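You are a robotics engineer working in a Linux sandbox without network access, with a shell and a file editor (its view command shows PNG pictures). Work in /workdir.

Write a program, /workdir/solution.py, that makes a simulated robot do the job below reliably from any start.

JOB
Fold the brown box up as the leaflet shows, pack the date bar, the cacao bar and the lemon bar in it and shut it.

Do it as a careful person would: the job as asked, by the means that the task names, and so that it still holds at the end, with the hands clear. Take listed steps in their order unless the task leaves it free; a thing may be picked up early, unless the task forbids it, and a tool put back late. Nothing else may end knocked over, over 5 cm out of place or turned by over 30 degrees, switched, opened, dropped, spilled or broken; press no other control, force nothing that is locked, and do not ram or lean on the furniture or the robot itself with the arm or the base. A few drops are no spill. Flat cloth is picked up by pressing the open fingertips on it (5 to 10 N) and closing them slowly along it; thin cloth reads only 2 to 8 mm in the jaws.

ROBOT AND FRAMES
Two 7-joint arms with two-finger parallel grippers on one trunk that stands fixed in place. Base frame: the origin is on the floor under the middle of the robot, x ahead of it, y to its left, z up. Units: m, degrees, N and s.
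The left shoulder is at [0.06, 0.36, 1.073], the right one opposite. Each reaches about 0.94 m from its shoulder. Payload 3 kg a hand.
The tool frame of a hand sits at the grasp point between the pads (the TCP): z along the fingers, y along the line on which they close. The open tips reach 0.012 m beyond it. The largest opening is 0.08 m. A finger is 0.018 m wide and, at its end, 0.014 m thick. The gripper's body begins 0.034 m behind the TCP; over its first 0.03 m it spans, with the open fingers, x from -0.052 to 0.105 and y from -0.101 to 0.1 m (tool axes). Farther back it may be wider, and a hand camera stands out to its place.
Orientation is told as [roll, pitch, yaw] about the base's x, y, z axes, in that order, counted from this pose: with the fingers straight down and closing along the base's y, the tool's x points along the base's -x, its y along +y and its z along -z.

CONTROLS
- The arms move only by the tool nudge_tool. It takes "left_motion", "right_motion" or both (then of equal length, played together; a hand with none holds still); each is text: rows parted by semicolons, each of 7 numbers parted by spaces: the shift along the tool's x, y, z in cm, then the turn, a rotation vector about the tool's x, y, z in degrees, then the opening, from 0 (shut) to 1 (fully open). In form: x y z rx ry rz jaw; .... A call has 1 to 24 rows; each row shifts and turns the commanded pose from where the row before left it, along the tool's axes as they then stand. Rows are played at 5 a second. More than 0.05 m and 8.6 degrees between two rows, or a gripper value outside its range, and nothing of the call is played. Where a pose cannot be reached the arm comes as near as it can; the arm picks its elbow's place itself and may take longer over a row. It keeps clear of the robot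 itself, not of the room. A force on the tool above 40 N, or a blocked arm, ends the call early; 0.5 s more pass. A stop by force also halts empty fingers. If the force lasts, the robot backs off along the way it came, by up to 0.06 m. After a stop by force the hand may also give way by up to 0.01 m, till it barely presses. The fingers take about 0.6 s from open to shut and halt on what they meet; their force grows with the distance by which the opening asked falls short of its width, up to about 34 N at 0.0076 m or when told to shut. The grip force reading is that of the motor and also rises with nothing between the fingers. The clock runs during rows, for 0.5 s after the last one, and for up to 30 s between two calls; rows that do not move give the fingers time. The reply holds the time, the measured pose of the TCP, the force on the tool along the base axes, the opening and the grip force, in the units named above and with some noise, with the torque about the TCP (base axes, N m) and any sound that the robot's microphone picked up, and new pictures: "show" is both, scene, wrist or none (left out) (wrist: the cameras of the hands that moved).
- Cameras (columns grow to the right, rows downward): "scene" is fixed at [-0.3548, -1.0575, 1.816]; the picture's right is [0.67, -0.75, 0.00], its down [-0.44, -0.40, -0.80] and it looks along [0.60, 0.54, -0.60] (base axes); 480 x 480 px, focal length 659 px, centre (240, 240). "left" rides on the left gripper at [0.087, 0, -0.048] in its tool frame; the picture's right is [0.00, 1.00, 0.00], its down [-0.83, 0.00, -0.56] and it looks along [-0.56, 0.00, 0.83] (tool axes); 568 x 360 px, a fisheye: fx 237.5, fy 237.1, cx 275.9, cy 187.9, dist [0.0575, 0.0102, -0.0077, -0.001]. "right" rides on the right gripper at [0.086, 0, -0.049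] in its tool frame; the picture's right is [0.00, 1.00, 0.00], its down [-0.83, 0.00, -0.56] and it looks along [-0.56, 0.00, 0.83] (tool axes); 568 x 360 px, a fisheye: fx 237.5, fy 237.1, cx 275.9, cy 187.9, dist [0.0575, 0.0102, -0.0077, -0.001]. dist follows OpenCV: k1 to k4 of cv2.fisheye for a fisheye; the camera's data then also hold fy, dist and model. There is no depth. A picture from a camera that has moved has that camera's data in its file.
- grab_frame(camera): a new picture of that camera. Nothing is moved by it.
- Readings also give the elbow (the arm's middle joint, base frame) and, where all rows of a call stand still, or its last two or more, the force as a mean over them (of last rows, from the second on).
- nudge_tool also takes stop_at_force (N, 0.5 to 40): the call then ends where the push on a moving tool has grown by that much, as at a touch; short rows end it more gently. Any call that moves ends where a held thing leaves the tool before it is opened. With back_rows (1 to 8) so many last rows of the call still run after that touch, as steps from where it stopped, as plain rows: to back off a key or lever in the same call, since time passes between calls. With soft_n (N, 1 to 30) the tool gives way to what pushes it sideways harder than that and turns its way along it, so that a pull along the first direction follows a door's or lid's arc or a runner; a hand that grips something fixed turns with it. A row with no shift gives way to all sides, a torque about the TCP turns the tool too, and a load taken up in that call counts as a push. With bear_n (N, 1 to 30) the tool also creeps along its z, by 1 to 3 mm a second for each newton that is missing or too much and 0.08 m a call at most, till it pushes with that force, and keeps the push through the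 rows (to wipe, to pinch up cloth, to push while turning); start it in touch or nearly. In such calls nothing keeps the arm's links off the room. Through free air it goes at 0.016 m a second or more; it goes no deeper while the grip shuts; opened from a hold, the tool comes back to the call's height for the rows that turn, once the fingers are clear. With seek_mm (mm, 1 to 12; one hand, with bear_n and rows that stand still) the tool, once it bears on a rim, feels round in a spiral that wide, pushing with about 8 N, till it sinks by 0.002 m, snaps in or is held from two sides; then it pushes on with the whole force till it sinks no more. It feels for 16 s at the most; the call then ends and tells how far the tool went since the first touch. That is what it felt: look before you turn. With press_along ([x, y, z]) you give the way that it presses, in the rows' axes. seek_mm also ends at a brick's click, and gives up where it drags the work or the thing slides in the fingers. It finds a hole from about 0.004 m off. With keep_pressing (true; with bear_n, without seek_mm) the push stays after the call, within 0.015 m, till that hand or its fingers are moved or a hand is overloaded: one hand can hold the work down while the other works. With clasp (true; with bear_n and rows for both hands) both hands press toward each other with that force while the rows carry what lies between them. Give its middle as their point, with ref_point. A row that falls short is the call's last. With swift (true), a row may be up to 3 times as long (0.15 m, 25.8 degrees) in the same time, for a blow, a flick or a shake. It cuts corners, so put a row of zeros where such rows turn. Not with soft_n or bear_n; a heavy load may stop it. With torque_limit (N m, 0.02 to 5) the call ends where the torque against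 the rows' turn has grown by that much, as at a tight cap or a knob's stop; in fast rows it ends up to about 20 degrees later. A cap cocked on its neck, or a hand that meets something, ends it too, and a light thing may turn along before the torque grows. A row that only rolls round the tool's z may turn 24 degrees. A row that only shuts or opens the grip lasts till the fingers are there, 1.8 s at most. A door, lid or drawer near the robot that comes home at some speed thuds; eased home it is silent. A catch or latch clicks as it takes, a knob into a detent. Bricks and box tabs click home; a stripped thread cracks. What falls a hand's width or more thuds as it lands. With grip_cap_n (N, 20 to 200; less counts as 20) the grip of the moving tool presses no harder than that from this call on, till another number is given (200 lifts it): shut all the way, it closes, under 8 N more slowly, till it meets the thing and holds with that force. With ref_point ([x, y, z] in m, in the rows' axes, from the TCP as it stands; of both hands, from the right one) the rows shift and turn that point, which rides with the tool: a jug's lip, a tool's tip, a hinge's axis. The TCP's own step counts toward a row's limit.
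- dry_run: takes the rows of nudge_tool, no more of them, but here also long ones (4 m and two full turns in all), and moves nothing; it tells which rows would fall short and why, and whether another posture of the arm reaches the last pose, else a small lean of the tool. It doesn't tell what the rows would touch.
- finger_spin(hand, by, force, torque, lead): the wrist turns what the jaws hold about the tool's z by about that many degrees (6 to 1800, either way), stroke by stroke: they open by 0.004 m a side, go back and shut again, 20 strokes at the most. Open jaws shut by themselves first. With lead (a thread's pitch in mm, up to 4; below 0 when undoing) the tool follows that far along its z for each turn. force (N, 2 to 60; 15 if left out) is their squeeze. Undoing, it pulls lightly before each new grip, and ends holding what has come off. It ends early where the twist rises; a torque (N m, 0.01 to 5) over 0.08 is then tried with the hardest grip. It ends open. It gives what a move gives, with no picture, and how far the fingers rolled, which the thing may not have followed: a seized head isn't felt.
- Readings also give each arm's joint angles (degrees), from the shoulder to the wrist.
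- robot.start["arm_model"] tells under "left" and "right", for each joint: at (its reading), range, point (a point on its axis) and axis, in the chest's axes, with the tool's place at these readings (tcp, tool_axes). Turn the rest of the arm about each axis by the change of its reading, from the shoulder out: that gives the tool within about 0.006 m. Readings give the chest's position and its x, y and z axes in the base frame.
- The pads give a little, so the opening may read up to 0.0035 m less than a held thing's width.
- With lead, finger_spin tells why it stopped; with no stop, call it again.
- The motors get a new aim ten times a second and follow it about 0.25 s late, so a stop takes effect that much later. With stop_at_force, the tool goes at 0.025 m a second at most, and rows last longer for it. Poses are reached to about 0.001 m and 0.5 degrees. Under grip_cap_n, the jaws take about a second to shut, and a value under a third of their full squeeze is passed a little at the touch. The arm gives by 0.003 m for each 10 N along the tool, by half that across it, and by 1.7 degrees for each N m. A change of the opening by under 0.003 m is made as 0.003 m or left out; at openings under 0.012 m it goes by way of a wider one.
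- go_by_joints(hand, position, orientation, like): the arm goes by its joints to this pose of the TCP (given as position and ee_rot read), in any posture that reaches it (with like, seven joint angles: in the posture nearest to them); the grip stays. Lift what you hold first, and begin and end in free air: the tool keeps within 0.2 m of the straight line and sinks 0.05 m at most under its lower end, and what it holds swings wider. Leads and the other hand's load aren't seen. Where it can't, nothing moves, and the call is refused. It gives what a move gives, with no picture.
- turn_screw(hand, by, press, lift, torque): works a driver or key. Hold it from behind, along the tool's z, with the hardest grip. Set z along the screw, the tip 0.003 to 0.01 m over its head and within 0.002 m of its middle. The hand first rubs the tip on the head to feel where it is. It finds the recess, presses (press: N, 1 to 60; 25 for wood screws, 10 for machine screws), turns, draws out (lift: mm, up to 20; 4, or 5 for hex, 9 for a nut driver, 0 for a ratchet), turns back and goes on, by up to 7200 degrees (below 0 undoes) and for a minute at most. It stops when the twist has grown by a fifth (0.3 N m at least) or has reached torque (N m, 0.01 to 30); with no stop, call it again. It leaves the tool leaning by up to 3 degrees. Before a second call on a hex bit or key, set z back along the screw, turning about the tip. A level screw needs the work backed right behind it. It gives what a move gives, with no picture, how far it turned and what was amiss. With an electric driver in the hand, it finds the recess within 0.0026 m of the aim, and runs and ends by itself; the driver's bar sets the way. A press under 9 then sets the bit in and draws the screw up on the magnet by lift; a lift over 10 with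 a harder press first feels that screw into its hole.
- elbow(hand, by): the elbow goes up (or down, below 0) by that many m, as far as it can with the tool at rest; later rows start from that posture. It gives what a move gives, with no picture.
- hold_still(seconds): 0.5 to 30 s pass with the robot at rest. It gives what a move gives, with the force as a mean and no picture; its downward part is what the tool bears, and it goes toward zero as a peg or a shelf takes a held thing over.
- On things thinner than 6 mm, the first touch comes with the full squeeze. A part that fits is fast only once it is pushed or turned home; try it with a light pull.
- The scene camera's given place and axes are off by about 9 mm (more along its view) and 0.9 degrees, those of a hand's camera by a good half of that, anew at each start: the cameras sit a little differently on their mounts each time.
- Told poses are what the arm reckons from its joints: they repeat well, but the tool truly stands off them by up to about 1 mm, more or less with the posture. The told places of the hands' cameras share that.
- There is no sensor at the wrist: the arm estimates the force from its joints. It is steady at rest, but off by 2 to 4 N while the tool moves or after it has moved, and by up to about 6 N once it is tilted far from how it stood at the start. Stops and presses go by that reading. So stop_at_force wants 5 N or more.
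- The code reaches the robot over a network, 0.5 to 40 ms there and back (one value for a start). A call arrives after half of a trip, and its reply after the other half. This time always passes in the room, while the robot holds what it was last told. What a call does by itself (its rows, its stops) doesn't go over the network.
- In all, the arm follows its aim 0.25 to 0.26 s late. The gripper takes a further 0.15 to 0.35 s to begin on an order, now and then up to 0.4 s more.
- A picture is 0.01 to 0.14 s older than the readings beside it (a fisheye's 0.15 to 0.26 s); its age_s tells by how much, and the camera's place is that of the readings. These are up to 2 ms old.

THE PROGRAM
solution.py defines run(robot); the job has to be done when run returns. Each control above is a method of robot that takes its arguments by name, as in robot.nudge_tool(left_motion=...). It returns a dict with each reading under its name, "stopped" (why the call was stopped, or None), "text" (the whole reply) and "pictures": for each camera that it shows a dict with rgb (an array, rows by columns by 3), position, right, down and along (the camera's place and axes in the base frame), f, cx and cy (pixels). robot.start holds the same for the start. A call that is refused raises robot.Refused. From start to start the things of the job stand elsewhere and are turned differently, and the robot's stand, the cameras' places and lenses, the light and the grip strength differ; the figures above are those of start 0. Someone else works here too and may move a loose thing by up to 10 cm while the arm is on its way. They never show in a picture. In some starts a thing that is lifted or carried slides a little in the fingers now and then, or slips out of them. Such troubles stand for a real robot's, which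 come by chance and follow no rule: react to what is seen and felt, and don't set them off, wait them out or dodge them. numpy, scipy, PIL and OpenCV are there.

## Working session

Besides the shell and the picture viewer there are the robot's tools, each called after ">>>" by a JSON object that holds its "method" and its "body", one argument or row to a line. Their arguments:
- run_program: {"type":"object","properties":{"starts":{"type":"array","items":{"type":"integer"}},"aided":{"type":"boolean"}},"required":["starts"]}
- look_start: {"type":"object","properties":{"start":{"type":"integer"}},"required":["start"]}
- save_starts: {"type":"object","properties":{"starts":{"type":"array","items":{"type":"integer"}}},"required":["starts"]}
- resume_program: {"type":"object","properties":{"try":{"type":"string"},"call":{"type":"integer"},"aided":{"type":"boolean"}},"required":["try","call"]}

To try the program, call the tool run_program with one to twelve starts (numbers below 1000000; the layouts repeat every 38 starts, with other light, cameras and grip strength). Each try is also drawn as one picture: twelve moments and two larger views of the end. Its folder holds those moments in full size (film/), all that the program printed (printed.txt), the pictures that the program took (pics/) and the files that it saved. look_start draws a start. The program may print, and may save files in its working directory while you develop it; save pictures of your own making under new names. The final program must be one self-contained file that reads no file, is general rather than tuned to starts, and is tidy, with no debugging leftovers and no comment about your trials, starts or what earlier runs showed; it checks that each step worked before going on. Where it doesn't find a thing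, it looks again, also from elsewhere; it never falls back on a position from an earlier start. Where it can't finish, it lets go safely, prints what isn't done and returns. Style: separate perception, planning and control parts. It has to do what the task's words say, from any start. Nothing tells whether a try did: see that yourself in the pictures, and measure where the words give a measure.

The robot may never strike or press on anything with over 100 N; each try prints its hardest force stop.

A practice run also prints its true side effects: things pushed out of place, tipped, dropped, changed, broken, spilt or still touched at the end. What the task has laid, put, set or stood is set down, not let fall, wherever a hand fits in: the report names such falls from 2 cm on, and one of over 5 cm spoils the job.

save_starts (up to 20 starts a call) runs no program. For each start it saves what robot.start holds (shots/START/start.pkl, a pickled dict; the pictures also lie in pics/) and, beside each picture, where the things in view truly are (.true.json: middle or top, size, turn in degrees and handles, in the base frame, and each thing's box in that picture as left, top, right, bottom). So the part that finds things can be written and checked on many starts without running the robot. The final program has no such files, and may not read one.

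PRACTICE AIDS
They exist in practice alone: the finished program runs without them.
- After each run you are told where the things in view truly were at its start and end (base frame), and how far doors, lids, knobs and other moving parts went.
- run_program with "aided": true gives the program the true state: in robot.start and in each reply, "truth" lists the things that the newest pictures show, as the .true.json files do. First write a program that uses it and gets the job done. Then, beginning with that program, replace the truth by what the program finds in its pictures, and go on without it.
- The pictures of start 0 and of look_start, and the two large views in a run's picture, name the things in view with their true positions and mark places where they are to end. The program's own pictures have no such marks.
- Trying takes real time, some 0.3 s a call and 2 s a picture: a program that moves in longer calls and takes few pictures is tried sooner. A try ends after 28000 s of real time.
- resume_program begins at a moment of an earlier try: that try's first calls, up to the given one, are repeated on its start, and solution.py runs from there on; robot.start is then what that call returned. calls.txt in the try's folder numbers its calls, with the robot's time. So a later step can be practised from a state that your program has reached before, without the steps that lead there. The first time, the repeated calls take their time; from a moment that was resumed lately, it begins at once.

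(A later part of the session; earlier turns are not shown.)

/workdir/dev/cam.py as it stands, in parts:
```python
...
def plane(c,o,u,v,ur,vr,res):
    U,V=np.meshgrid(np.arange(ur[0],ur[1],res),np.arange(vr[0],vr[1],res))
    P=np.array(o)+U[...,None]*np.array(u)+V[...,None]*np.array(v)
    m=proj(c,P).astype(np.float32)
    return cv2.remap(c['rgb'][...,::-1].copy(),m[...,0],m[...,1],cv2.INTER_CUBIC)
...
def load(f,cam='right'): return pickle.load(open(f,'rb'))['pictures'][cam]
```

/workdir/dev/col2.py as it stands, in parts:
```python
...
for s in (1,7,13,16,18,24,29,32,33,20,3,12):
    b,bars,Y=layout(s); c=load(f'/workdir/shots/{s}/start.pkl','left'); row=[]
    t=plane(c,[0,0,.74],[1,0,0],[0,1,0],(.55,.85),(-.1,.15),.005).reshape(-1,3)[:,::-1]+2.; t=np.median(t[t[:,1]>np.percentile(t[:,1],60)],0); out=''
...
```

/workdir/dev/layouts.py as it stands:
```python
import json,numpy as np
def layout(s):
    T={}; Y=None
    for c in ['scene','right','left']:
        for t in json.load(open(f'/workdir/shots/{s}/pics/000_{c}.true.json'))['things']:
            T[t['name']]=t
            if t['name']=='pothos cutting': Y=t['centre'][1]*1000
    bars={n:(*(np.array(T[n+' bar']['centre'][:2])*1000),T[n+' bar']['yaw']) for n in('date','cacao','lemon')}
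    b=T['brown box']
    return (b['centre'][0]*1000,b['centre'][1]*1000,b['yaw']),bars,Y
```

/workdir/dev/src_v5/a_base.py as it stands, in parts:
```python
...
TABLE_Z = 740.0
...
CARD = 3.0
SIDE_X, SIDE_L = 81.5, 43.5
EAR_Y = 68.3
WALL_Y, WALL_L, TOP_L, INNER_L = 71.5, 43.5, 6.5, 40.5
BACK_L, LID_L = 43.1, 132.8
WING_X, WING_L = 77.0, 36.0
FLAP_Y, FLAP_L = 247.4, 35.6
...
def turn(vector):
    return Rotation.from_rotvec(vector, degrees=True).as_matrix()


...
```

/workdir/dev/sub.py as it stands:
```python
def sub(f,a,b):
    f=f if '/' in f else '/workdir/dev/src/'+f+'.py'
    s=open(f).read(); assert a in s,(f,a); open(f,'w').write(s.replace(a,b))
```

View /workdir/dev/v/a.png

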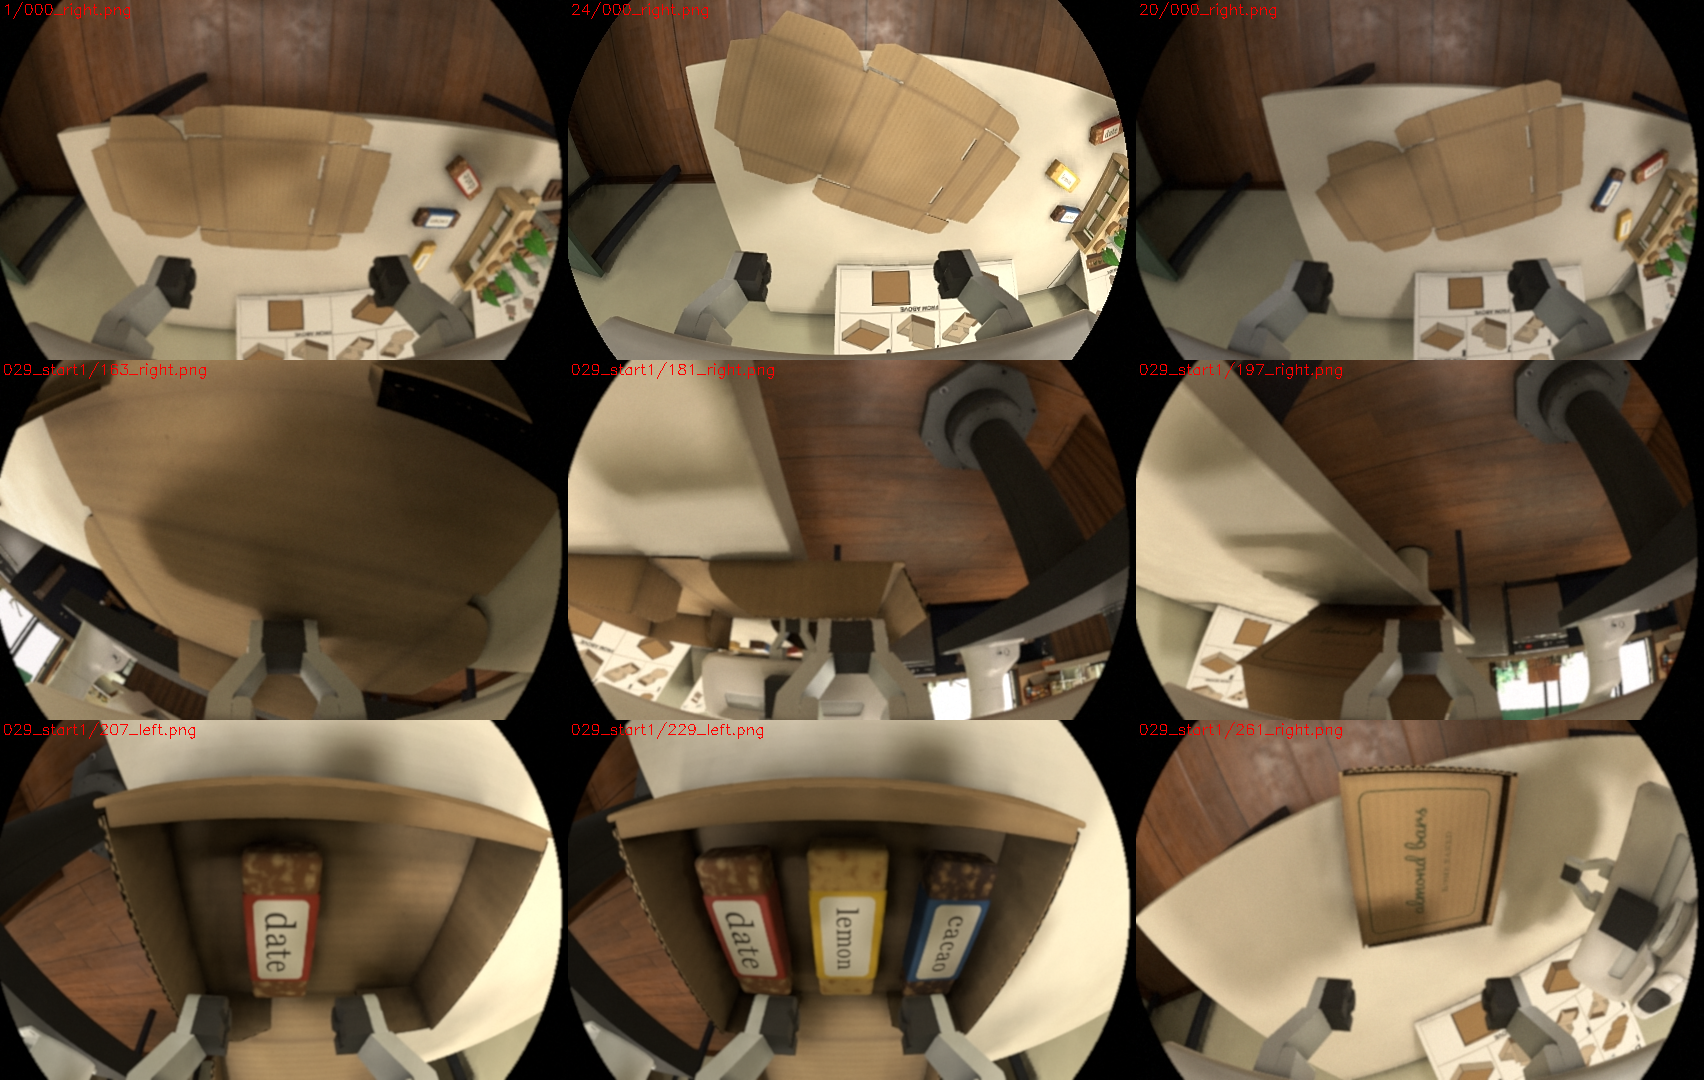

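```bash
cd /workdir/dev; cat > /tmp/t.py <<'E'
import sys; sys.path.insert(0,'/workdir/dev')
from cam import *; from layouts import layout
ims=[]
for s in range(38):
    c=load(f'/workdir/shots/{s}/start.pkl','left')
    im=plane(c,[0,0,.75],[0,-1,0],[-1,0,0],(-.45,.2),(-1.05,-.48),.0025); cv2.putText(im,str(s),(2,14),0,.5,(0,0,255),2); ims.append(im)
    b,bars,Y=layout(s); print(s,'box %.0f %.0f %.0f'%b,'Y0 %.0f'%Y,' '.join('%s(%.0f,%.0f,%.0f)'%(k[0],v[0],v[1],v[2]%180) for k,v in bars.items()))
ims+=[ims[0]*0]*4
cv2.imwrite('/workdir/dev/v/a.png',np.vstack([np.hstack(ims[i:i+7]) for i in range(0,42,7)]))
E
python3 /tmp/t.py
```

```text
0 box 694 -196 168 Y0 285 d(584,208,169) c(698,83,39) l(734,194,77)
1 box 642 -163 176 Y0 285 d(613,154,143) c(695,129,174) l(808,141,87)
2 box 679 -195 -170 Y0 285 d(604,109,53) c(699,87,9) l(816,107,55)
3 box 736 -271 151 Y0 235 d(596,132,150) c(810,29,3) l(609,6,179)
4 box 693 -174 157 Y0 185 d(615,105,111) c(739,27,69) l(846,40,149)
5 box 661 -70 -159 Y0 385 d(581,140,176) c(737,201,40) l(613,265,120)
6 box 687 -125 -172 Y0 335 d(588,235,34) c(818,144,149) l(701,98,104)
7 box 678 -197 -163 Y0 285 d(577,57,29) c(733,74,101) l(852,159,53)
8 box 713 -129 -162 Y0 285 d(659,159,21) c(788,49,77) l(912,134,139)
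9 box 666 -173 -178 Y0 285 d(617,122,123) c(859,130,46) l(734,106,115)
10 box 704 -184 179 Y0 285 d(647,110,160) c(816,47,40) l(747,190,167)
11 box 741 -163 19 Y0 385 d(849,137,148) c(628,210,66) l(851,260,80)
12 box 712 -254 165 Y0 235 d(612,65,54) c(824,116,7) l(785,4,67)
13 box 722 -226 167 Y0 185 d(597,-35,76) c(870,85,75) l(717,2,10)
14 box 652 -187 -167 Y0 285 d(594,78,31) c(709,186,173) l(779,78,0)
15 box 717 -181 -179 Y0 285 d(681,100,11) c(723,197,85) l(856,143,23)
16 box 640 -278 172 Y0 185 d(623,4,21) c(686,106,114) l(834,48,36)
17 box 695 -200 170 Y0 285 d(569,45,7) c(766,127,132) l(661,141,13)
18 box 710 -234 -179 Y0 185 d(574,28,170) c(681,22,135) l(831,7,110)
19 box 642 -173 -177 Y0 285 d(815,136,144) c(638,212,73) l(629,100,19)
20 box 658 -118 -161 Y0 335 d(629,230,36) c(687,131,83) l(786,245,118)
21 box 722 -177 -175 Y0 285 d(592,68,7) c(726,96,82) l(823,192,16)
22 box 695 -185 173 Y0 285 d(603,156,90) c(783,100,23) l(595,38,165)
23 box 668 -127 -168 Y0 285 d(613,122,0) c(771,177,92) l(776,44,97)
24 box 671 -198 158 Y0 285 d(587,185,23) c(790,188,171) l(693,106,158)
25 box 694 -221 -176 Y0 235 d(715,141,3) c(780,11,103) l(857,118,29)
26 box 698 -225 -176 Y0 235 d(605,133,147) c(747,153,119) l(680,22,116)
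27 box 698 -285 18 Y0 285 d(611,204,116) c(803,82,20) l(675,110,110)
28 box 675 -139 172 Y0 285 d(665,169,80) c(762,66,70) l(769,190,7)
29 box 671 -227 -177 Y0 285 d(635,196,64) c(736,60,152) l(592,98,50)
30 box 710 -83 -180 Y0 285 d(725,188,54) c(863,28,5) l(806,106,0)
31 box 677 -190 162 Y0 185 d(619,25,163) c(805,88,78) l(806,-6,139)
32 box 697 -259 -19 Y0 235 d(610,131,32) c(865,111,104) l(722,112,172)
33 box 702 -223 175 Y0 185 d(893,84,121) c(681,68,97) l(698,-20,112)
34 box 720 -237 -175 Y0 185 d(608,-34,72) c(778,115,98) l(763,-42,83)
35 box 691 -288 160 Y0 185 d(612,-12,148) c(763,19,116) l(871,51,5)
36 box 668 -150 -169 Y0 335 d(756,111,89) c(605,166,158) l(713,239,98)
37 box 693 -139 -147 Y0 285 d(611,66,51) c(712,155,158) l(867,188,110)
```

View /workdir/dev/v/a.png

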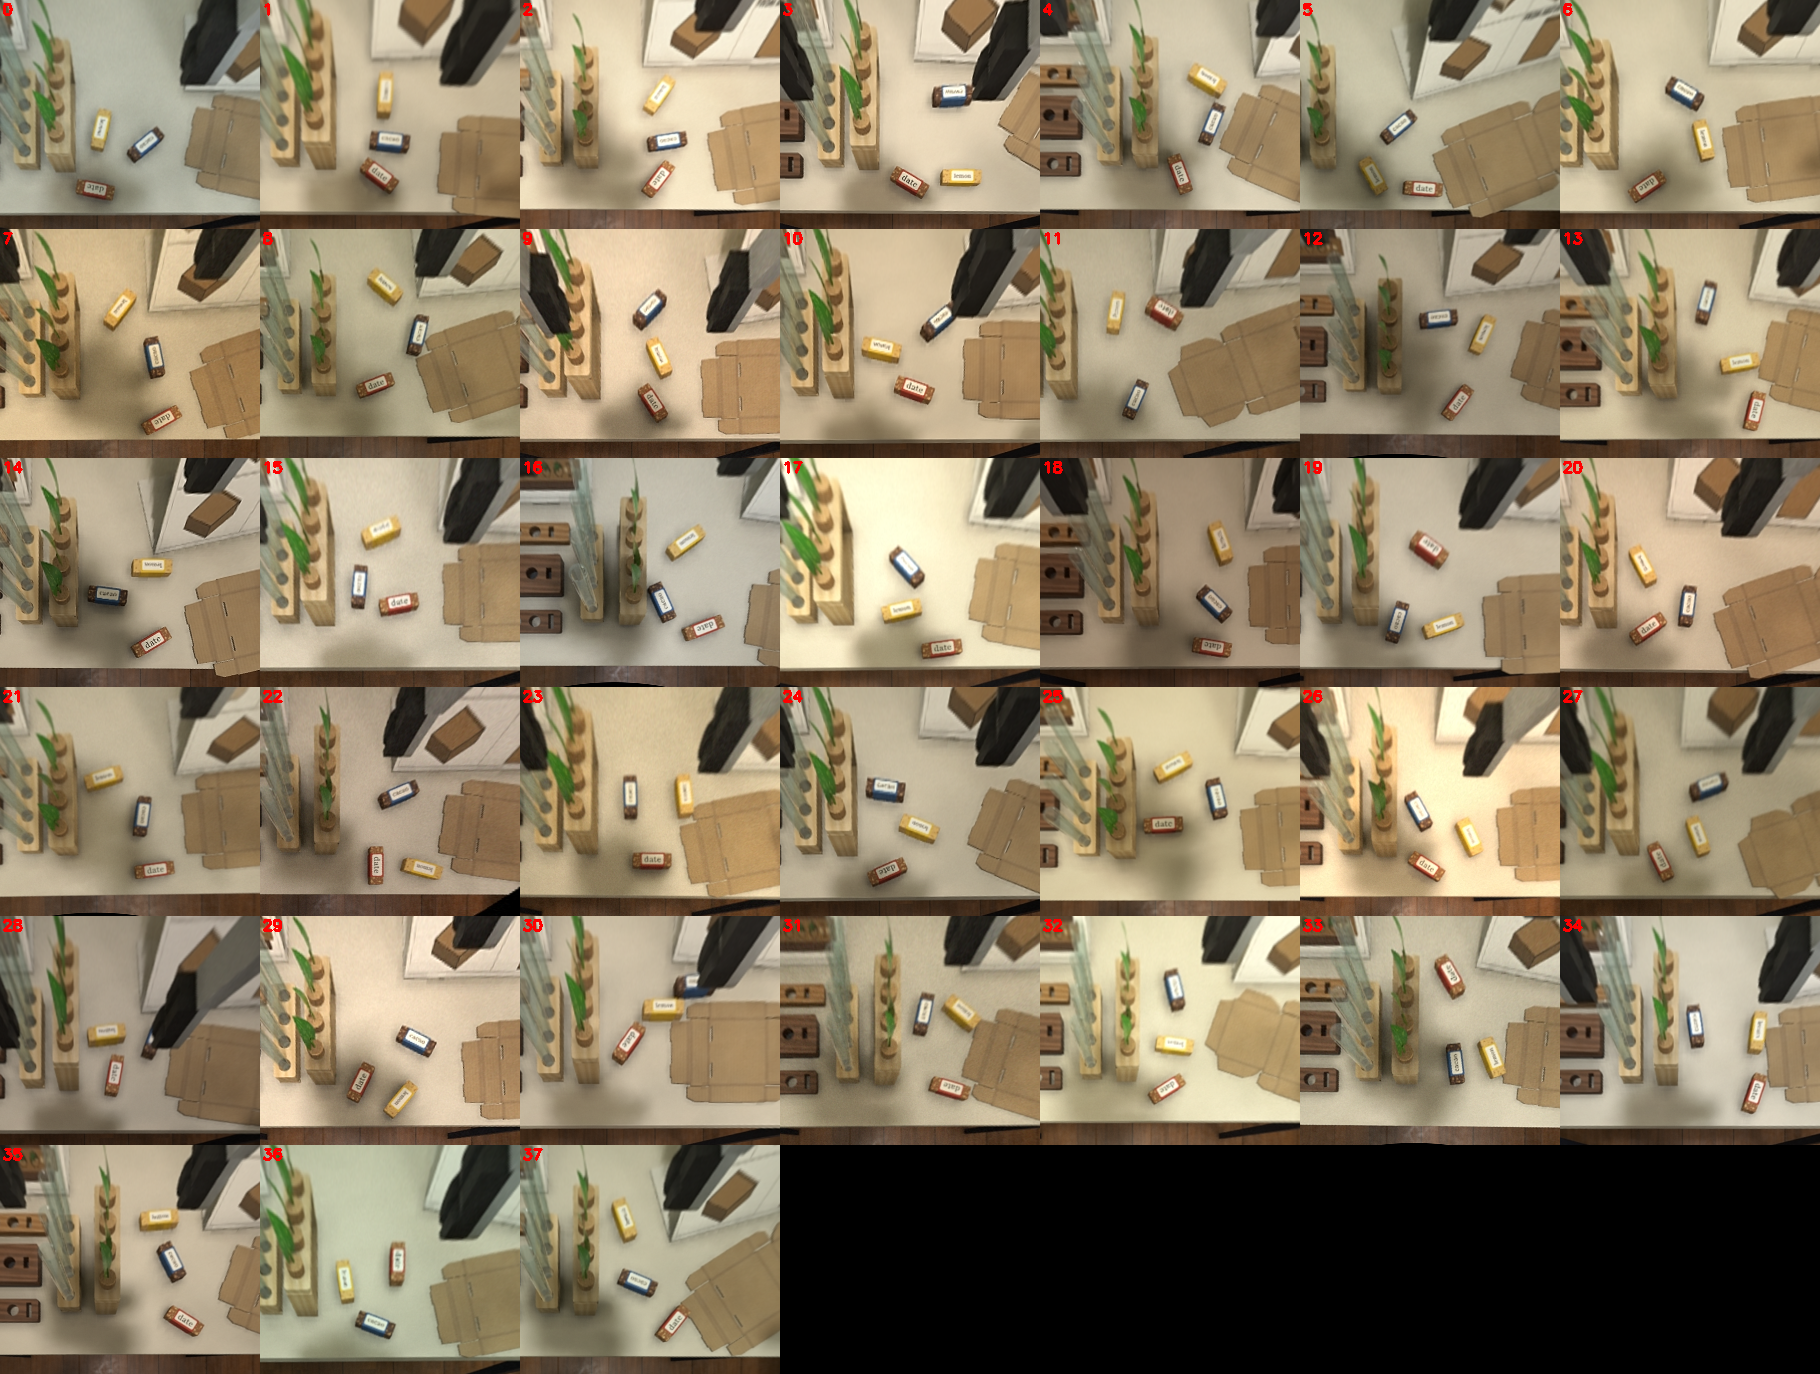

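```bash
cd /workdir; tail -12 runs/017_start9/printed.txt | cut -c1-400; cat runs/017_start9/calls.txt | cut -c1-200 | tail -8; python3 - <<'E'
import json,pickle
T=json.load(open('shots/1/pics/000_scene.true.json'))['things']; print([t['name'] for t in T])
s=pickle.load(open('shots/1/start.pkl','rb')); print(s.keys()); print({k:(v if k!='rgb' else v.shape) for k,v in s['pictures']['left'].items()})
E
cat runs/029_start1/pics/163_right.json; ls runs/029_start1/film | head -3
```

```text
  File "solution.py", line 345, in fold
    arms.play({worker: enter, holder: self.ease_down(hold)}, 7); report(self, "entered")
    ~~~~~~~~~^^^^^^^^^^^^^^^^^^^^^^^^^^^^^^^^^^^^^^^^^^^^^^^^^^
  File "solution.py", line 282, in play
    self.reply = self.robot.nudge_tool(**motions, **options)
                 ~~~~~~~~~~~~~~~~~~~~~^^^^^^^^^^^^^^^^^^^^^^
           ~~~~~~~~~~~~^^
Refused: row 1 steps farther than a row can; nothing moved
16 24.8 s nudge_tool
17 26.7 s nudge_tool
18 30.4 s nudge_tool
19 33.0 s nudge_tool
20 33.0 s grab_frame
21 35.5 s nudge_tool
22 36.2 s nudge_tool
23 37.2 s nudge_tool
['brown box', 'date bar', 'brown box inside', 'cacao bar', 'lemon bar', 'brown box right side', 'pothos cutting', 'brown box right front ear', 'brown box right back ear', 'pothos cutting', 'brown box front wall', 'brown box back wall', 'brown box wall top', 'glass tube', 'brown box inner wall', 'brown box right lid wing']
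dict_keys(['stopped', 'text', 't', 'left_position', 'left_ee_rot', 'left_contact_force', 'left_wrist_torque', 'left_opening', 'left_grip_force', 'left_joint angles', 'left_elbow', 'right_position', 'right_ee_rot', 'right_contact_force', 'right_wrist_torque', 'right_opening', 'right_grip_force', 'right_joint angles', 'right_elbow', 'chest position', 'chest axes', 'pictures', 'arm_model'])
{'position': array([0.4258, 0.2132, 1.0312]), 'right': array([0.0012, 1.    , 0.0019]), 'down': array([ 0.8272, -0.0021,  0.5619]), 'along': array([ 0.5619,  0.001 , -0.8272]), 'f': 237.5, 'cx': 275.9, 'cy': 187.9, 'fy': 237.1, 'dist': array([ 0.0575,  0.0102, -0.0077, -0.001 ]), 'model': 'fisheye', 'age_s': 0.248, 'rgb': (360, 568, 3)}
{"position": [0.6458, -0.231, 0.7857], "right": [-0.0257, -0.9526, -0.3033], "down": [-0.7016, -0.1989, 0.6842], "along": [-0.7121, 0.2304, -0.6633], "f": 237.5, "cx": 275.9, "cy": 187.9, "fy": 237.1, "dist": [0.0575, 0.0102, -0.0077, -0.001], "model": "fisheye", "age_s": 0.229}00_128s.png
01_143s.png
02_151s.png
```

```bash
cd /workdir; cp -r dev/src dev/src_v6; cat dev/kin.py | head -60; cat dev/reach.py | head -40
```

```text
import numpy as np
from scipy.spatial.transform import Rotation as Rot
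LO=np.radians([-164,-99,-164,6,-164,-33,-209.]); HI=np.radians([164,99,164,174,164,179,119.])
def zero(h):
    s=1 if h=='right' else -1
    S=np.array([0.06,-0.36*s,1.073])
    P=S+np.array([[0,0,0],[0,0,0],[0,0,.316],[.0825,0,.316],[0,0,.7],[0,0,.7],[-.088,0,.7]])
    A=np.array([[0,0,s],[0,1,0],[0,0,s],[0,1,0],[0,0,s],[0,1,0],[0,0,s]],float)
    return P,A,S+[-.088,0,.907],np.eye(3)
Z={h:zero(h) for h in('left','right')}
def rodr(a,t):
    K=np.array([[0,-a[2],a[1]],[a[2],0,-a[0]],[-a[1],a[0],0]]); return np.eye(3)+np.sin(t)*K+(1-np.cos(t))*K@K
def fk(h,q):
    P,A,tcp,R0=Z[h]; R=np.eye(3); t=np.zeros(3); ps=[];ax=[];Ts=[]
    for i in range(7):
        ps.append(R@P[i]+t); ax.append(R@A[i]); Q=rodr(A[i],q[i]); t=R@(P[i]-Q@P[i])+t; R=R@Q; Ts.append((R,t))
    p=R@tcp+t; ps=np.array(ps); ax=np.array(ax)
    J=np.vstack([np.cross(ax,p-ps).T,ax.T])
    return p,R@R0,J,Ts
def ik(h,q,p,R,it=30,bias=0.02):
    q=q.copy(); w=np.array([1,1,1,.3,.3,.3])
    for k in range(it):
        pc,Rc,J,_=fk(h,q); e=np.r_[p-pc,Rot.from_matrix(R@Rc.T).as_rotvec()]
        if k and np.abs(e).max()<1e-6: break
        Jw=J*w[:,None]; lam=1e-5+0.02*np.linalg.norm(e*w)**1.
        lam=min(lam,2e-3)
        free=np.ones(7)
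        for _ in range(3):
            Jf=Jw*free; Ji=Jf.T@np.linalg.inv(Jf@Jf.T+lam*np.eye(6)); dq=Ji@(e*w)
            if k==0:
                g=np.zeros(7); g[2]=-q[2]*bias; g[4]=-q[4]*bias*.3
                dq+=(np.eye(7)-Ji@Jf)@g*free
            bad=((q+dq<LO)|(q+dq>HI))&(free>0)
            if not bad.any(): break
            free[bad]=0
        m=np.abs(dq).max()
        if m>0.2: dq*=0.2/m
        q=np.clip(q+dq,LO,HI)
    pc,Rc,J,_=fk(h,q)
    return q,np.linalg.norm(p-pc),np.degrees(Rot.from_matrix(R@Rc.T).magnitude())
if __name__=='__main__':
    import pickle
    np.set_printoptions(precision=4,suppress=True,linewidth=160)
    d=pickle.load(open('/workdir/shots/0/start.pkl','rb'))
    for h in Z:
        m=d['arm_model'][h]; p,R,J,_=fk(h,np.radians(m['at'])); print(p-[0,0,1.073]-m['tcp'],'\n',R.T-m['tool_axes'],'\n',np.abs(J[3:].T-m['axis']).max())
    from lib1 import *
    d=pickle.load(open('/workdir/shots/1/start.pkl','rb'))
    Rb=rot('z',176); o=np.array([.642,-.163,.74])
    q=np.radians(d['left_joint angles']); q,e,er=ik('left',q,o+Rb@[-.03,-.06,.015],Rb@frame([0,0,-1],[0,-1,0]),200)
    print(np.degrees(q),e,er); J=fk('left',q)[2]
    C=J@np.diag(1/np.array([600,600,600,600,250,150,50.]))@J.T
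    print(C[:3,:3]@[-8,7.7,29.8]*1000,'measured 2.5 -1.8 18.3'); print(C[:3,:3]*1000,np.degrees(np.diag(C)[3:]))
    q=np.radians(d['right_joint angles']);J=fk('right',q)[2];C=J@np.diag(1/np.array([600,600,600,600,250,150,50.]))@J.T;print(C[:3,:3]*1000,np.degrees(np.diag(C)[3:]))
import sys; sys.path.insert(0,'/workdir/dev')
from kin import *
import types,loc
sol=types.ModuleType('sol'); exec(loc.source(),sol.__dict__)
import kin
def solve(h,way,q3=0.):
    q=np.radians([10 if h=='right' else 30,30,q3,120,0,30,0.]); p=way[:3]/1000+[0,0,.74]; R=sol.attitude(way)
    idx=[0,1,3,4,5,6]; p0,R0,_,_=fk(h,q); rv=Rot.from_matrix(sol.turn([0,0,-way[3]])@np.eye(3)).as_rotvec()
    for t in list(np.linspace(0,1,12))+[1]*15:
        w=way.copy(); w[3:6]*=t; R=sol.attitude(w); pt=p0+(p-p0)*min(1,2*t)
        for _ in range(3):
            pc,Rc,J,_=fk(h,q); e=np.r_[pt-pc,Rot.from_matrix(R@Rc.T).as_rotvec()]; Jf=J[:,idx]
            dq=Jf.T@np.linalg.solve(Jf@Jf.T+1e-4*np.eye(6),e); dq*=min(1,.3/np.abs(dq).max()) if np.abs(dq).max()>0 else 1; q[idx]+=dq
    return np.degrees(q).round(),np.linalg.norm(e[:3])*1000
if __name__=='__main__':
    np.set_printoptions(suppress=True,linewidth=160)
    for h in('right','left'):
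        for x,y in((490,-210),(490,-120),(430,-200),(370,-200),(490,-330)):
            for z,lean in((-15,30),(45,30),(90,30),(90,15),(-15,22)):
                print(h,x,y,z,lean,*solve(h,sol.waypoint(h,sol.ROOM,(x,y,z),180,lean)))
```

```bash
cd /workdir; head -14 runs/017_start9/printed.txt | cut -c1-420; grep -h -A3 "s0_drag" runs/0{12,13,14,15,16,17}_start*/printed.txt | cut -c1-220 | head -70
```

```text
== s0_drag
pressed   t 5.6 | l e(-0.5 -0.5 -0.2) F(-1.1 -0.5 -0.8) w80.0 g0 | r e(1.1 0.4 6.0) F(-1.8 -0.6 12.8) w80.0 g0
  > stopped in row 5 (right hand): the force on the tool passed its limit at 40 N (the readings are from after the stop); the commanded pose is now the measured one
dragged   t 7.1 | l e(-0.3 -0.6 -0.4) F(-0.2 0.4 -0.7) w80.0 g0 | r e(0.0 0.0 0.0) F(-0.5 1.6 1.8) w80.0 g0
    SEE [0.668, -0.186, 0.741] -178.0 0 
== s1_side
  > stopped in row 9 (left hand): the force on the tool passed its limit at 49 N (the readings are from after the stop); the commanded pose is now the measured one
entered   t 16.1 | l e(0.0 0.0 0.0) F(-0.6 4.4 0.6) w8.6 g2 | r e(0.0 0.0 0.0) F(-1.4 -0.8 1.6) w0.0 g19
  > stopped in row 1 (left hand): the force on the tool passed its limit at 40 N (the readings are from after the stop); the commanded pose is now the measured one
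lifted    t 16.6 | l e(0.0 0.0 0.0) F(-1.0 -0.9 0.6) w0.0 g0 | r e(0.1 0.2 0.0) F(-1.3 -0.2 1.6) w0.0 g18
over      t 19.0 | l e(0.3 0.0 0.5) F(-1.2 -1.0 1.0) w0.0 g0 | r e(0.1 0.2 0.2) F(-1.5 -0.6 0.5) w0.0 g19
    SEE [0.67, -0.186, 0.741] -178.0 0 
    SEE [0.67, -0.186, 0.741] -178.0 0 
gripped   t 26.7 | l e(-0.1 0.5 -0.3) F(-0.5 1.0 0.1) w0.0 g0 | r e(0.4 0.3 0.1) F(1.3 -0.1 2.5) w0.0 g18
== s0_drag
dragged   t 6.5 | l e(0.0 0.4 -0.6) F(-0.4 1.9 -0.1) w80.0 g0 | r e(3.1 0.3 6.0) F(2.9 0.0 12.8) w80.0 g0
    SEE [0.627, -0.162, 0.741] 176.0 0 {}
== s1_side
--
== s0_drag
dragged   t 9.1 | l e(-0.3 -0.1 0.0) F(-0.3 -0.1 0.1) w80.0 g0 | r e(4.4 0.1 6.1) F(3.7 -0.2 9.3) w80.0 g0
    SEE [0.597, -0.14, 0.741] -150.0 0 {}
== s1_side
--
== s0_drag
dragged   t 6.9 | l e(-0.1 0.4 -0.7) F(-0.3 1.0 -0.7) w80.0 g0 q16,6,14,130,-2,44,-59 | r e(2.9 0.4 5.9) F(3.9 0.5 11.4) w80.0 g0 q15,36,2,120,-2,24,19
    SEE [0.618, -0.162, 0.741] 176.0 0 {}
== s1_side
--
== s0_drag
dragged   t 9.5 | l e(-0.1 0.4 0.4) F(1.0 0.3 -1.2) w80.0 g0 q21,6,9,130,-1,44,-60 | r e(2.9 0.6 5.5) F(6.8 3.1 14.3) w80.0 g0 q4,32,2,129,-4,19,10
    SEE [0.629, -0.268, 0.741] 153.0 0 {}
== s1_side
--
== s0_drag
pressed   t 5.6 | l e(-0.4 0.4 -0.5) F(-0.3 1.7 0.0) w80.0 g0 | r e(0.2 -0.1 5.9) F(-4.4 -2.0 15.8) w80.0 g0
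dragged   t 8.5 | l e(-0.1 0.4 -0.7) F(-0.9 1.4 -0.3) w80.0 g0 | r e(2.7 -0.2 5.9) F(4.1 -0.8 11.2) w80.0 g0
    SEE [0.616, -0.188, 0.742] 176.0 0 
--
== s0_drag
pressed   t 5.5 | l e(-0.4 0.0 0.2) F(0.1 1.5 -0.1) w80.1 g0 | r e(1.3 0.1 6.7) F(-2.8 -0.3 12.1) w79.8 g0
dragged   t 11.8 | l e(-0.3 0.2 0.2) F(0.3 1.7 0.3) w80.1 g0 | r e(3.9 0.5 6.6) F(8.2 -0.2 10.7) w80.1 g0
    SEE [0.637, -0.193, 0.741] 18.0 0 
--
== s0_drag
pressed   t 5.6 | l e(0.0 -0.1 0.7) F(-0.9 1.3 -0.4) w80.0 g0 | r e(0.6 0.5 6.2) F(-4.3 -2.1 14.6) w80.0 g0
dragged   t 8.5 | l e(0.3 -0.1 0.5) F(-0.3 1.4 0.7) w80.0 g0 | r e(2.9 0.1 6.0) F(4.4 -1.5 11.2) w80.0 g0
    SEE [0.619, -0.184, 0.741] 176.0 0 
--
== s0_drag
pressed   t 5.6 | l e(-0.5 -0.5 -0.2) F(-1.1 -0.5 -0.8) w80.0 g0 | r e(1.1 0.4 6.0) F(-1.8 -0.6 12.8) w80.0 g0
  > stopped in row 5 (right hand): the force on the tool passed its limit at 40 N (the readings are from after the stop); the commanded pose is now the measured one
dragged   t 7.1 | l e(-0.3 -0.6 -0.4) F(-0.2 0.4 -0.7) w80.0 g0 | r e(0.0 0.0 0.0) F(-0.5 1.6 1.8) w80.0 g0
```

```bash
cd /workdir/dev; cat > src/b_see.py <<'E'
# ---------------------------------------------------------------- perception
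def blank():
    """Each panel's parent, a point and the direction of its hinge, and its outline when flat."""
    def strip(half, start, stop, end_half=None):
        return [(-half, start), (half, start), (end_half or half, stop), (-(end_half or half), stop)]

    top, inner, lid = WALL_Y + WALL_L, WALL_Y + WALL_L + TOP_L, WALL_Y + BACK_L
    panels = {
        "base": (None, (0, 0), (1, 0), strip(SIDE_X, -WALL_Y, WALL_Y)),
        "front wall": ("base", (0, -WALL_Y), (-1, 0), strip(SIDE_X, -WALL_Y, -top)),
        "wall top": ("front wall", (0, -top), (-1, 0), strip(78.5, -top, -inner)),
        "inner wall": ("wall top", (0, -inner), (-1, 0), strip(78.5, -inner, -inner - INNER_L, 75.5)),
        "back wall": ("base", (0, WALL_Y), (1, 0), strip(SIDE_X, WALL_Y, lid)),
        "lid": ("back wall", (0, lid), (1, 0), strip(WING_X, lid, FLAP_Y)),
        "flap": ("lid", (0, FLAP_Y), (1, 0), strip(73, FLAP_Y, FLAP_Y + FLAP_L, 61)),
    }
    for side, name in SIDES.items():
        def mirrored(outline, end=1):
            return [(side * x, end * y) for x, y in outline]

        rim = SIDE_X + SIDE_L
        outline = [(SIDE_X, -EAR_Y), (rim, -EAR_Y), (rim, EAR_Y), (SIDE_X, EAR_Y)]
        panels[name + " side"] = (("base", (side * SIDE_X, 0), (0, -side), mirrored(outline)))
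        for end, reach in ((-1, 123), (1, 118)):
            outline = [(84.7, EAR_Y), (123, EAR_Y), (123, reach - 20), (113, reach), (84.7, reach)]
            panels[ear_name(side, end)] = (name + " side", (0, end * EAR_Y), (end, 0), mirrored(outline, end))
        outline = [(WING_X, 121), (86, 123.5), (95, 131), (105, 145), (113, 159), (113, 228), (WING_X, 240)]
        panels[name + " wing"] = ("lid", (side * WING_X, 0), (0, -side), mirrored(outline))
    return panels


def ear_name(side, end):
    return "%s %s ear" % (SIDES[side], "back" if end > 0 else "front")


def slab(outline, low, high):
    return np.array([(x, y, z) for z in (low, high) for x, y in outline], float)


PANELS = {name: (parent, np.append(pivot, 0), np.append(axis, 0), slab(outline, -CARD / 2, CARD / 2))
          for name, (parent, pivot, axis, outline) in blank().items()}


def plates(place, bends):
    """The corners of every panel of a box at that place with its creases bent so."""
    frames, corners = {None: (place.axes, np.append(place.xy, CARD / 2))}, []
    for name, (parent, pivot, axis, shape) in PANELS.items():
        axes, origin = frames[parent]
        if bends.get(name):
            bend = turn(bends[name] * axis)
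            axes, origin = axes @ bend, origin + axes @ (pivot - bend @ pivot)
        frames[name] = axes, origin
        corners.append(shape @ axes.T + origin)
    return corners


class View:
    """One picture of a hand's fisheye camera."""

    def __init__(self, picture):
        self.rgb = picture["rgb"]
        self.focal = np.array([picture["f"], picture["fy"]])
        self.centre = np.array([picture["cx"], picture["cy"]])
        self.angles = np.linspace(0, 1.45, 300)
        self.radii = self.angles * np.polyval([*picture["dist"][::-1], 1], self.angles ** 2)
        self.told = np.array(picture["position"]) * 1000 - [0, 0, TABLE_Z], np.array([picture[k] for k in ("right", "down", "along")])
        self.remount(np.zeros(6))
        logs = np.log(cv2.GaussianBlur(self.rgb.astype(np.float32), (0, 0), 0.7) + 2)
        self.light = logs[..., 1]
        self.tint = np.dstack([logs[..., 0] - logs[..., 1], logs[..., 1] - logs[..., 2]])
        spots = (np.dstack(np.meshgrid(*map(np.arange, self.rgb.shape[1::-1]))) - self.centre) / self.focal
        self.valid = (np.linalg.norm(spots, axis=2) < 1.15) & (spots[..., 1] < 0.23)

    def remount(self, error):
        """Allow for a camera that sits shifted and turned on its mount."""
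        self.position = self.told[0] + error[:3] @ self.told[1]
        self.axes = turn(error[3:]) @ self.told[1]

    def pixels(self, points):
        seen = (points - self.position) @ self.axes.T
        off = np.linalg.norm(seen[..., :2], axis=-1, keepdims=True) + 1e-9
        return self.centre + self.focal * seen[..., :2] / off * np.interp(np.arctan2(off, seen[..., 2:]), self.angles, self.radii, right=9)

    def rays(self, pixels):
        """Directions in the camera's own axes."""
        spots = (pixels - self.centre) / self.focal
        off = np.linalg.norm(spots, axis=-1, keepdims=True) + 1e-9
        angle = np.interp(off, self.radii, self.angles)
        return np.concatenate([spots / off * np.sin(angle), np.cos(angle)], axis=-1)

    def cast(self, points, height=0.0):
        """Where the lines of sight through the points meet a level plane."""
        sight = points - self.position
        return self.position[:2] + sight[..., :2] * (height - self.position[2]) / np.minimum(sight[..., 2:], -1e-3)

    def sample(self, image, points):
        """The values of a per-pixel image at a 2-D array of points of the room."""
        return cv2.remap(image, self.pixels(points).astype(np.float32), None, cv2.INTER_LINEAR)
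E
python3 - <<'E'
from sub import sub
sub('a_base','BAR_NAMES =','SIDES = {1: "right", -1: "left"}\nBAR_NAMES =')
E
cat > vis.py <<'E'
import sys,types,json,pickle,glob,numpy as np,cv2
sys.path.insert(0,'/workdir/dev')
S=types.ModuleType('S'); exec(compile(open('/workdir/dev/src/a_base.py').read()+open('/workdir/dev/src/b_see.py').read(),'S','exec'),S.__dict__)
from layouts import layout
def pic(s,cam): return pickle.load(open(f'/workdir/shots/{s}/start.pkl','rb'))['pictures'][cam]
def png(f):
    p=json.load(open(f[:-4]+'.json')); p['rgb']=cv2.imread(f)[...,::-1].copy(); return p
def sheet(ims,n,name='a'):
    ims=list(ims)
    while len(ims)%n: ims.append(ims[0]*0)
    cv2.imwrite(f'/workdir/dev/v/{name}.png',np.vstack([np.hstack(ims[i:i+n]) for i in range(0,len(ims),n)]))
E
cat > /tmp/t.py <<'E'
from vis import *
fs=['017_start1/pics/%s.png'%k for k in '000_right 007_right 017_right 025_right 035_right 081_left 094_right 137_left 145_right 172_right 188_right 223_left'.split()]
ims=[]
for f in fs:
    v=S.View(png('/workdir/runs/'+f))
    if not ims:
        ref=np.median(v.tint[235:245,260:300].reshape(-1,2),0); print(ref)
    t=v.tint-ref
    a=v.rgb[...,::-1].copy(); s=t.sum(2); d=t[...,1]-t[...,0]
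    b=cv2.applyColorMap(np.clip(s/0.8*255,0,255).astype(np.uint8),cv2.COLORMAP_JET); c=cv2.applyColorMap(np.clip(d/0.25*128+128,0,255).astype(np.uint8),cv2.COLORMAP_JET)
    ims+= [cv2.resize(x,(320,203),interpolation=cv2.INTER_AREA) for x in (a,b,c)]
sheet(ims,6)
E
PYTHONPATH=. python3 /tmp/t.py
```

```text
Traceback (most recent call last):
  File "/tmp/t.py", line 1, in <module>
    from vis import *
  File "/workdir/dev/vis.py", line 1, in <module>
    import sys,types,json,pickle,glob,numpy as np,cv2
ModuleNotFoundError: No module named 'cv2'
```

View /workdir/dev/v/a.png

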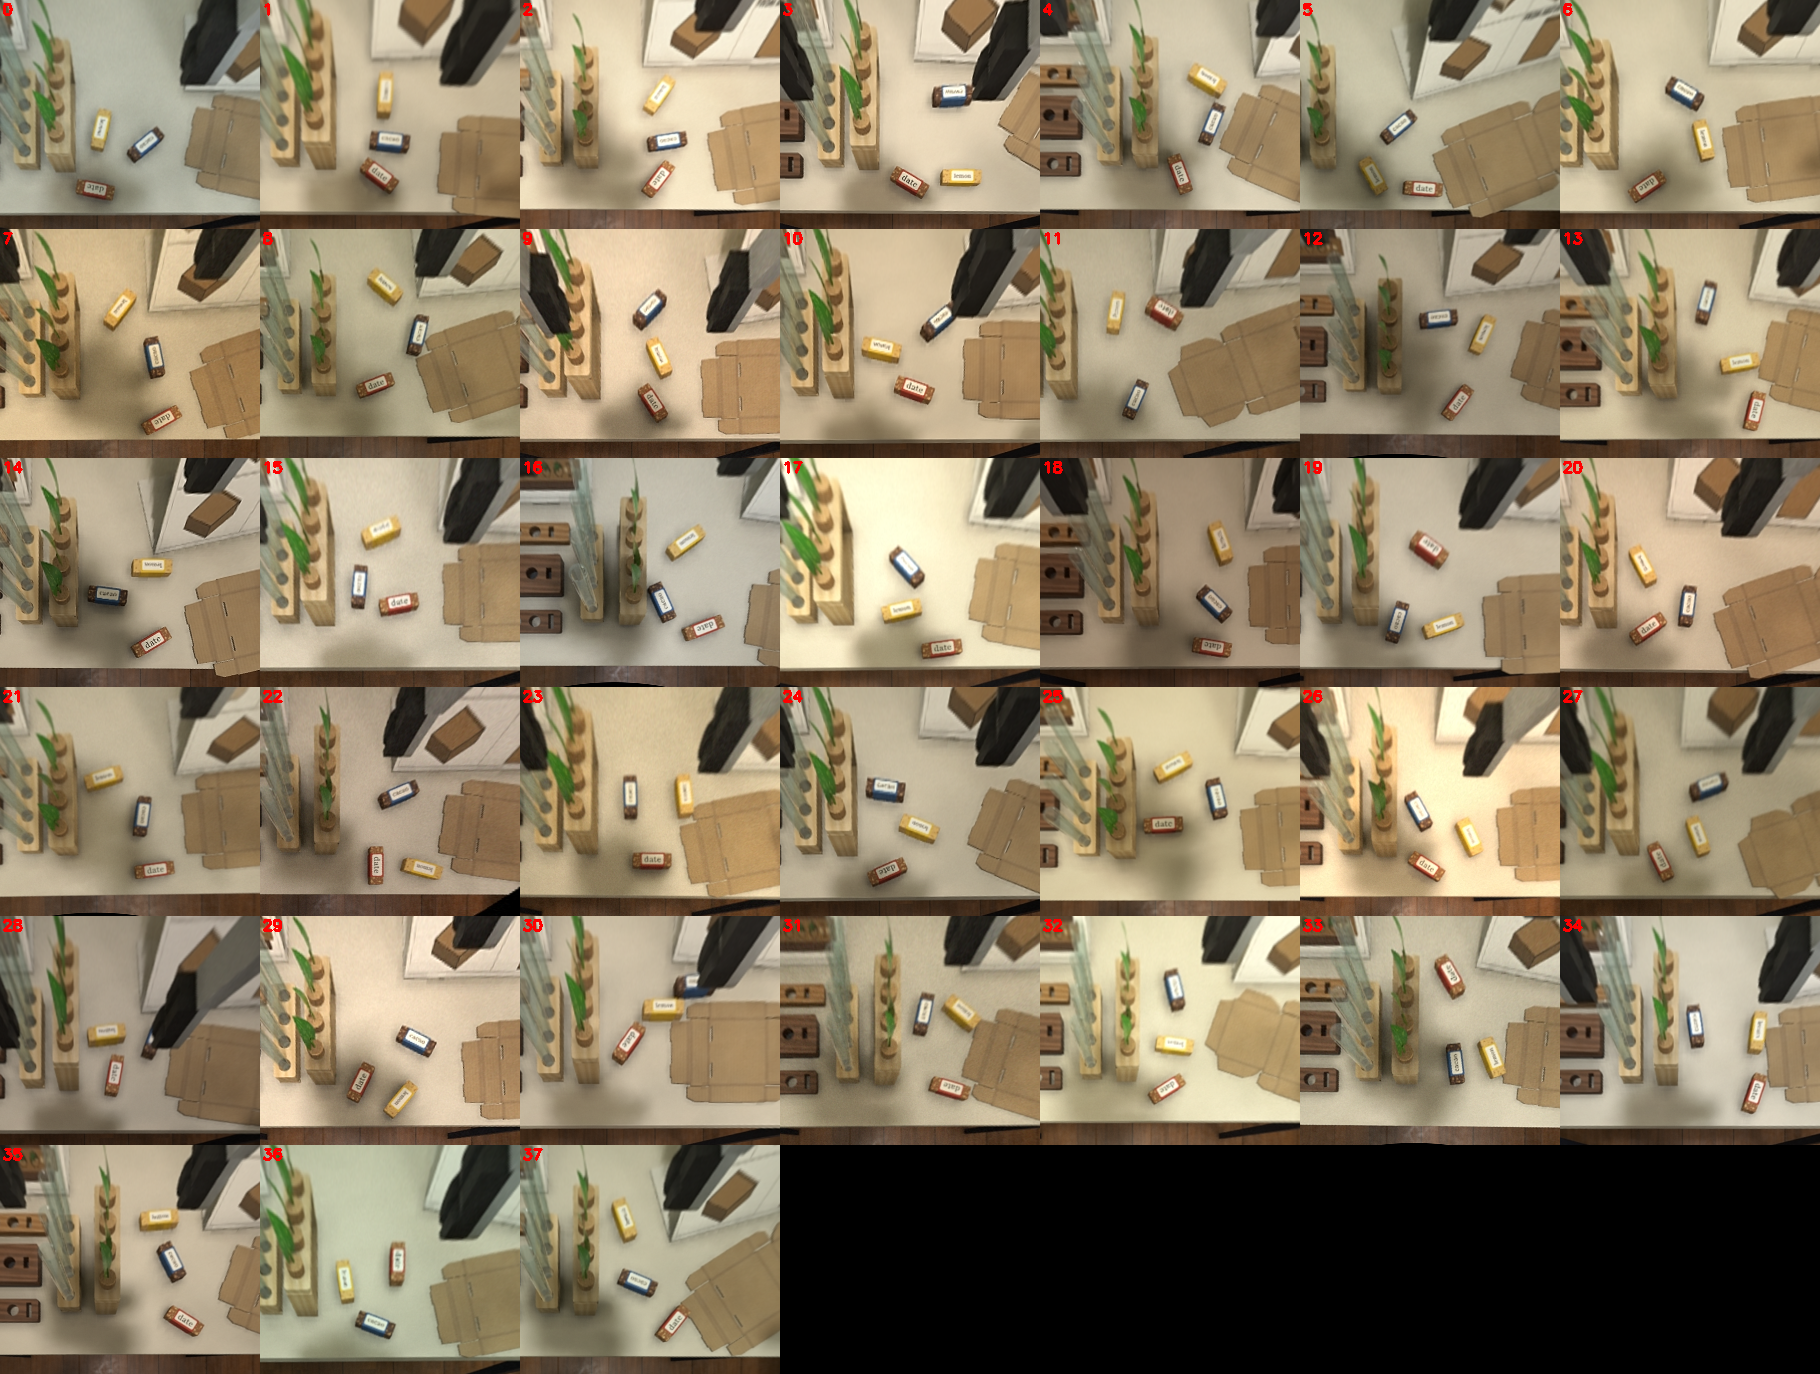

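```bash
cd /workdir/dev; cp /tmp/t.py t.py; python3 t.py
```

```text
[0.21873641 0.38632846]
```

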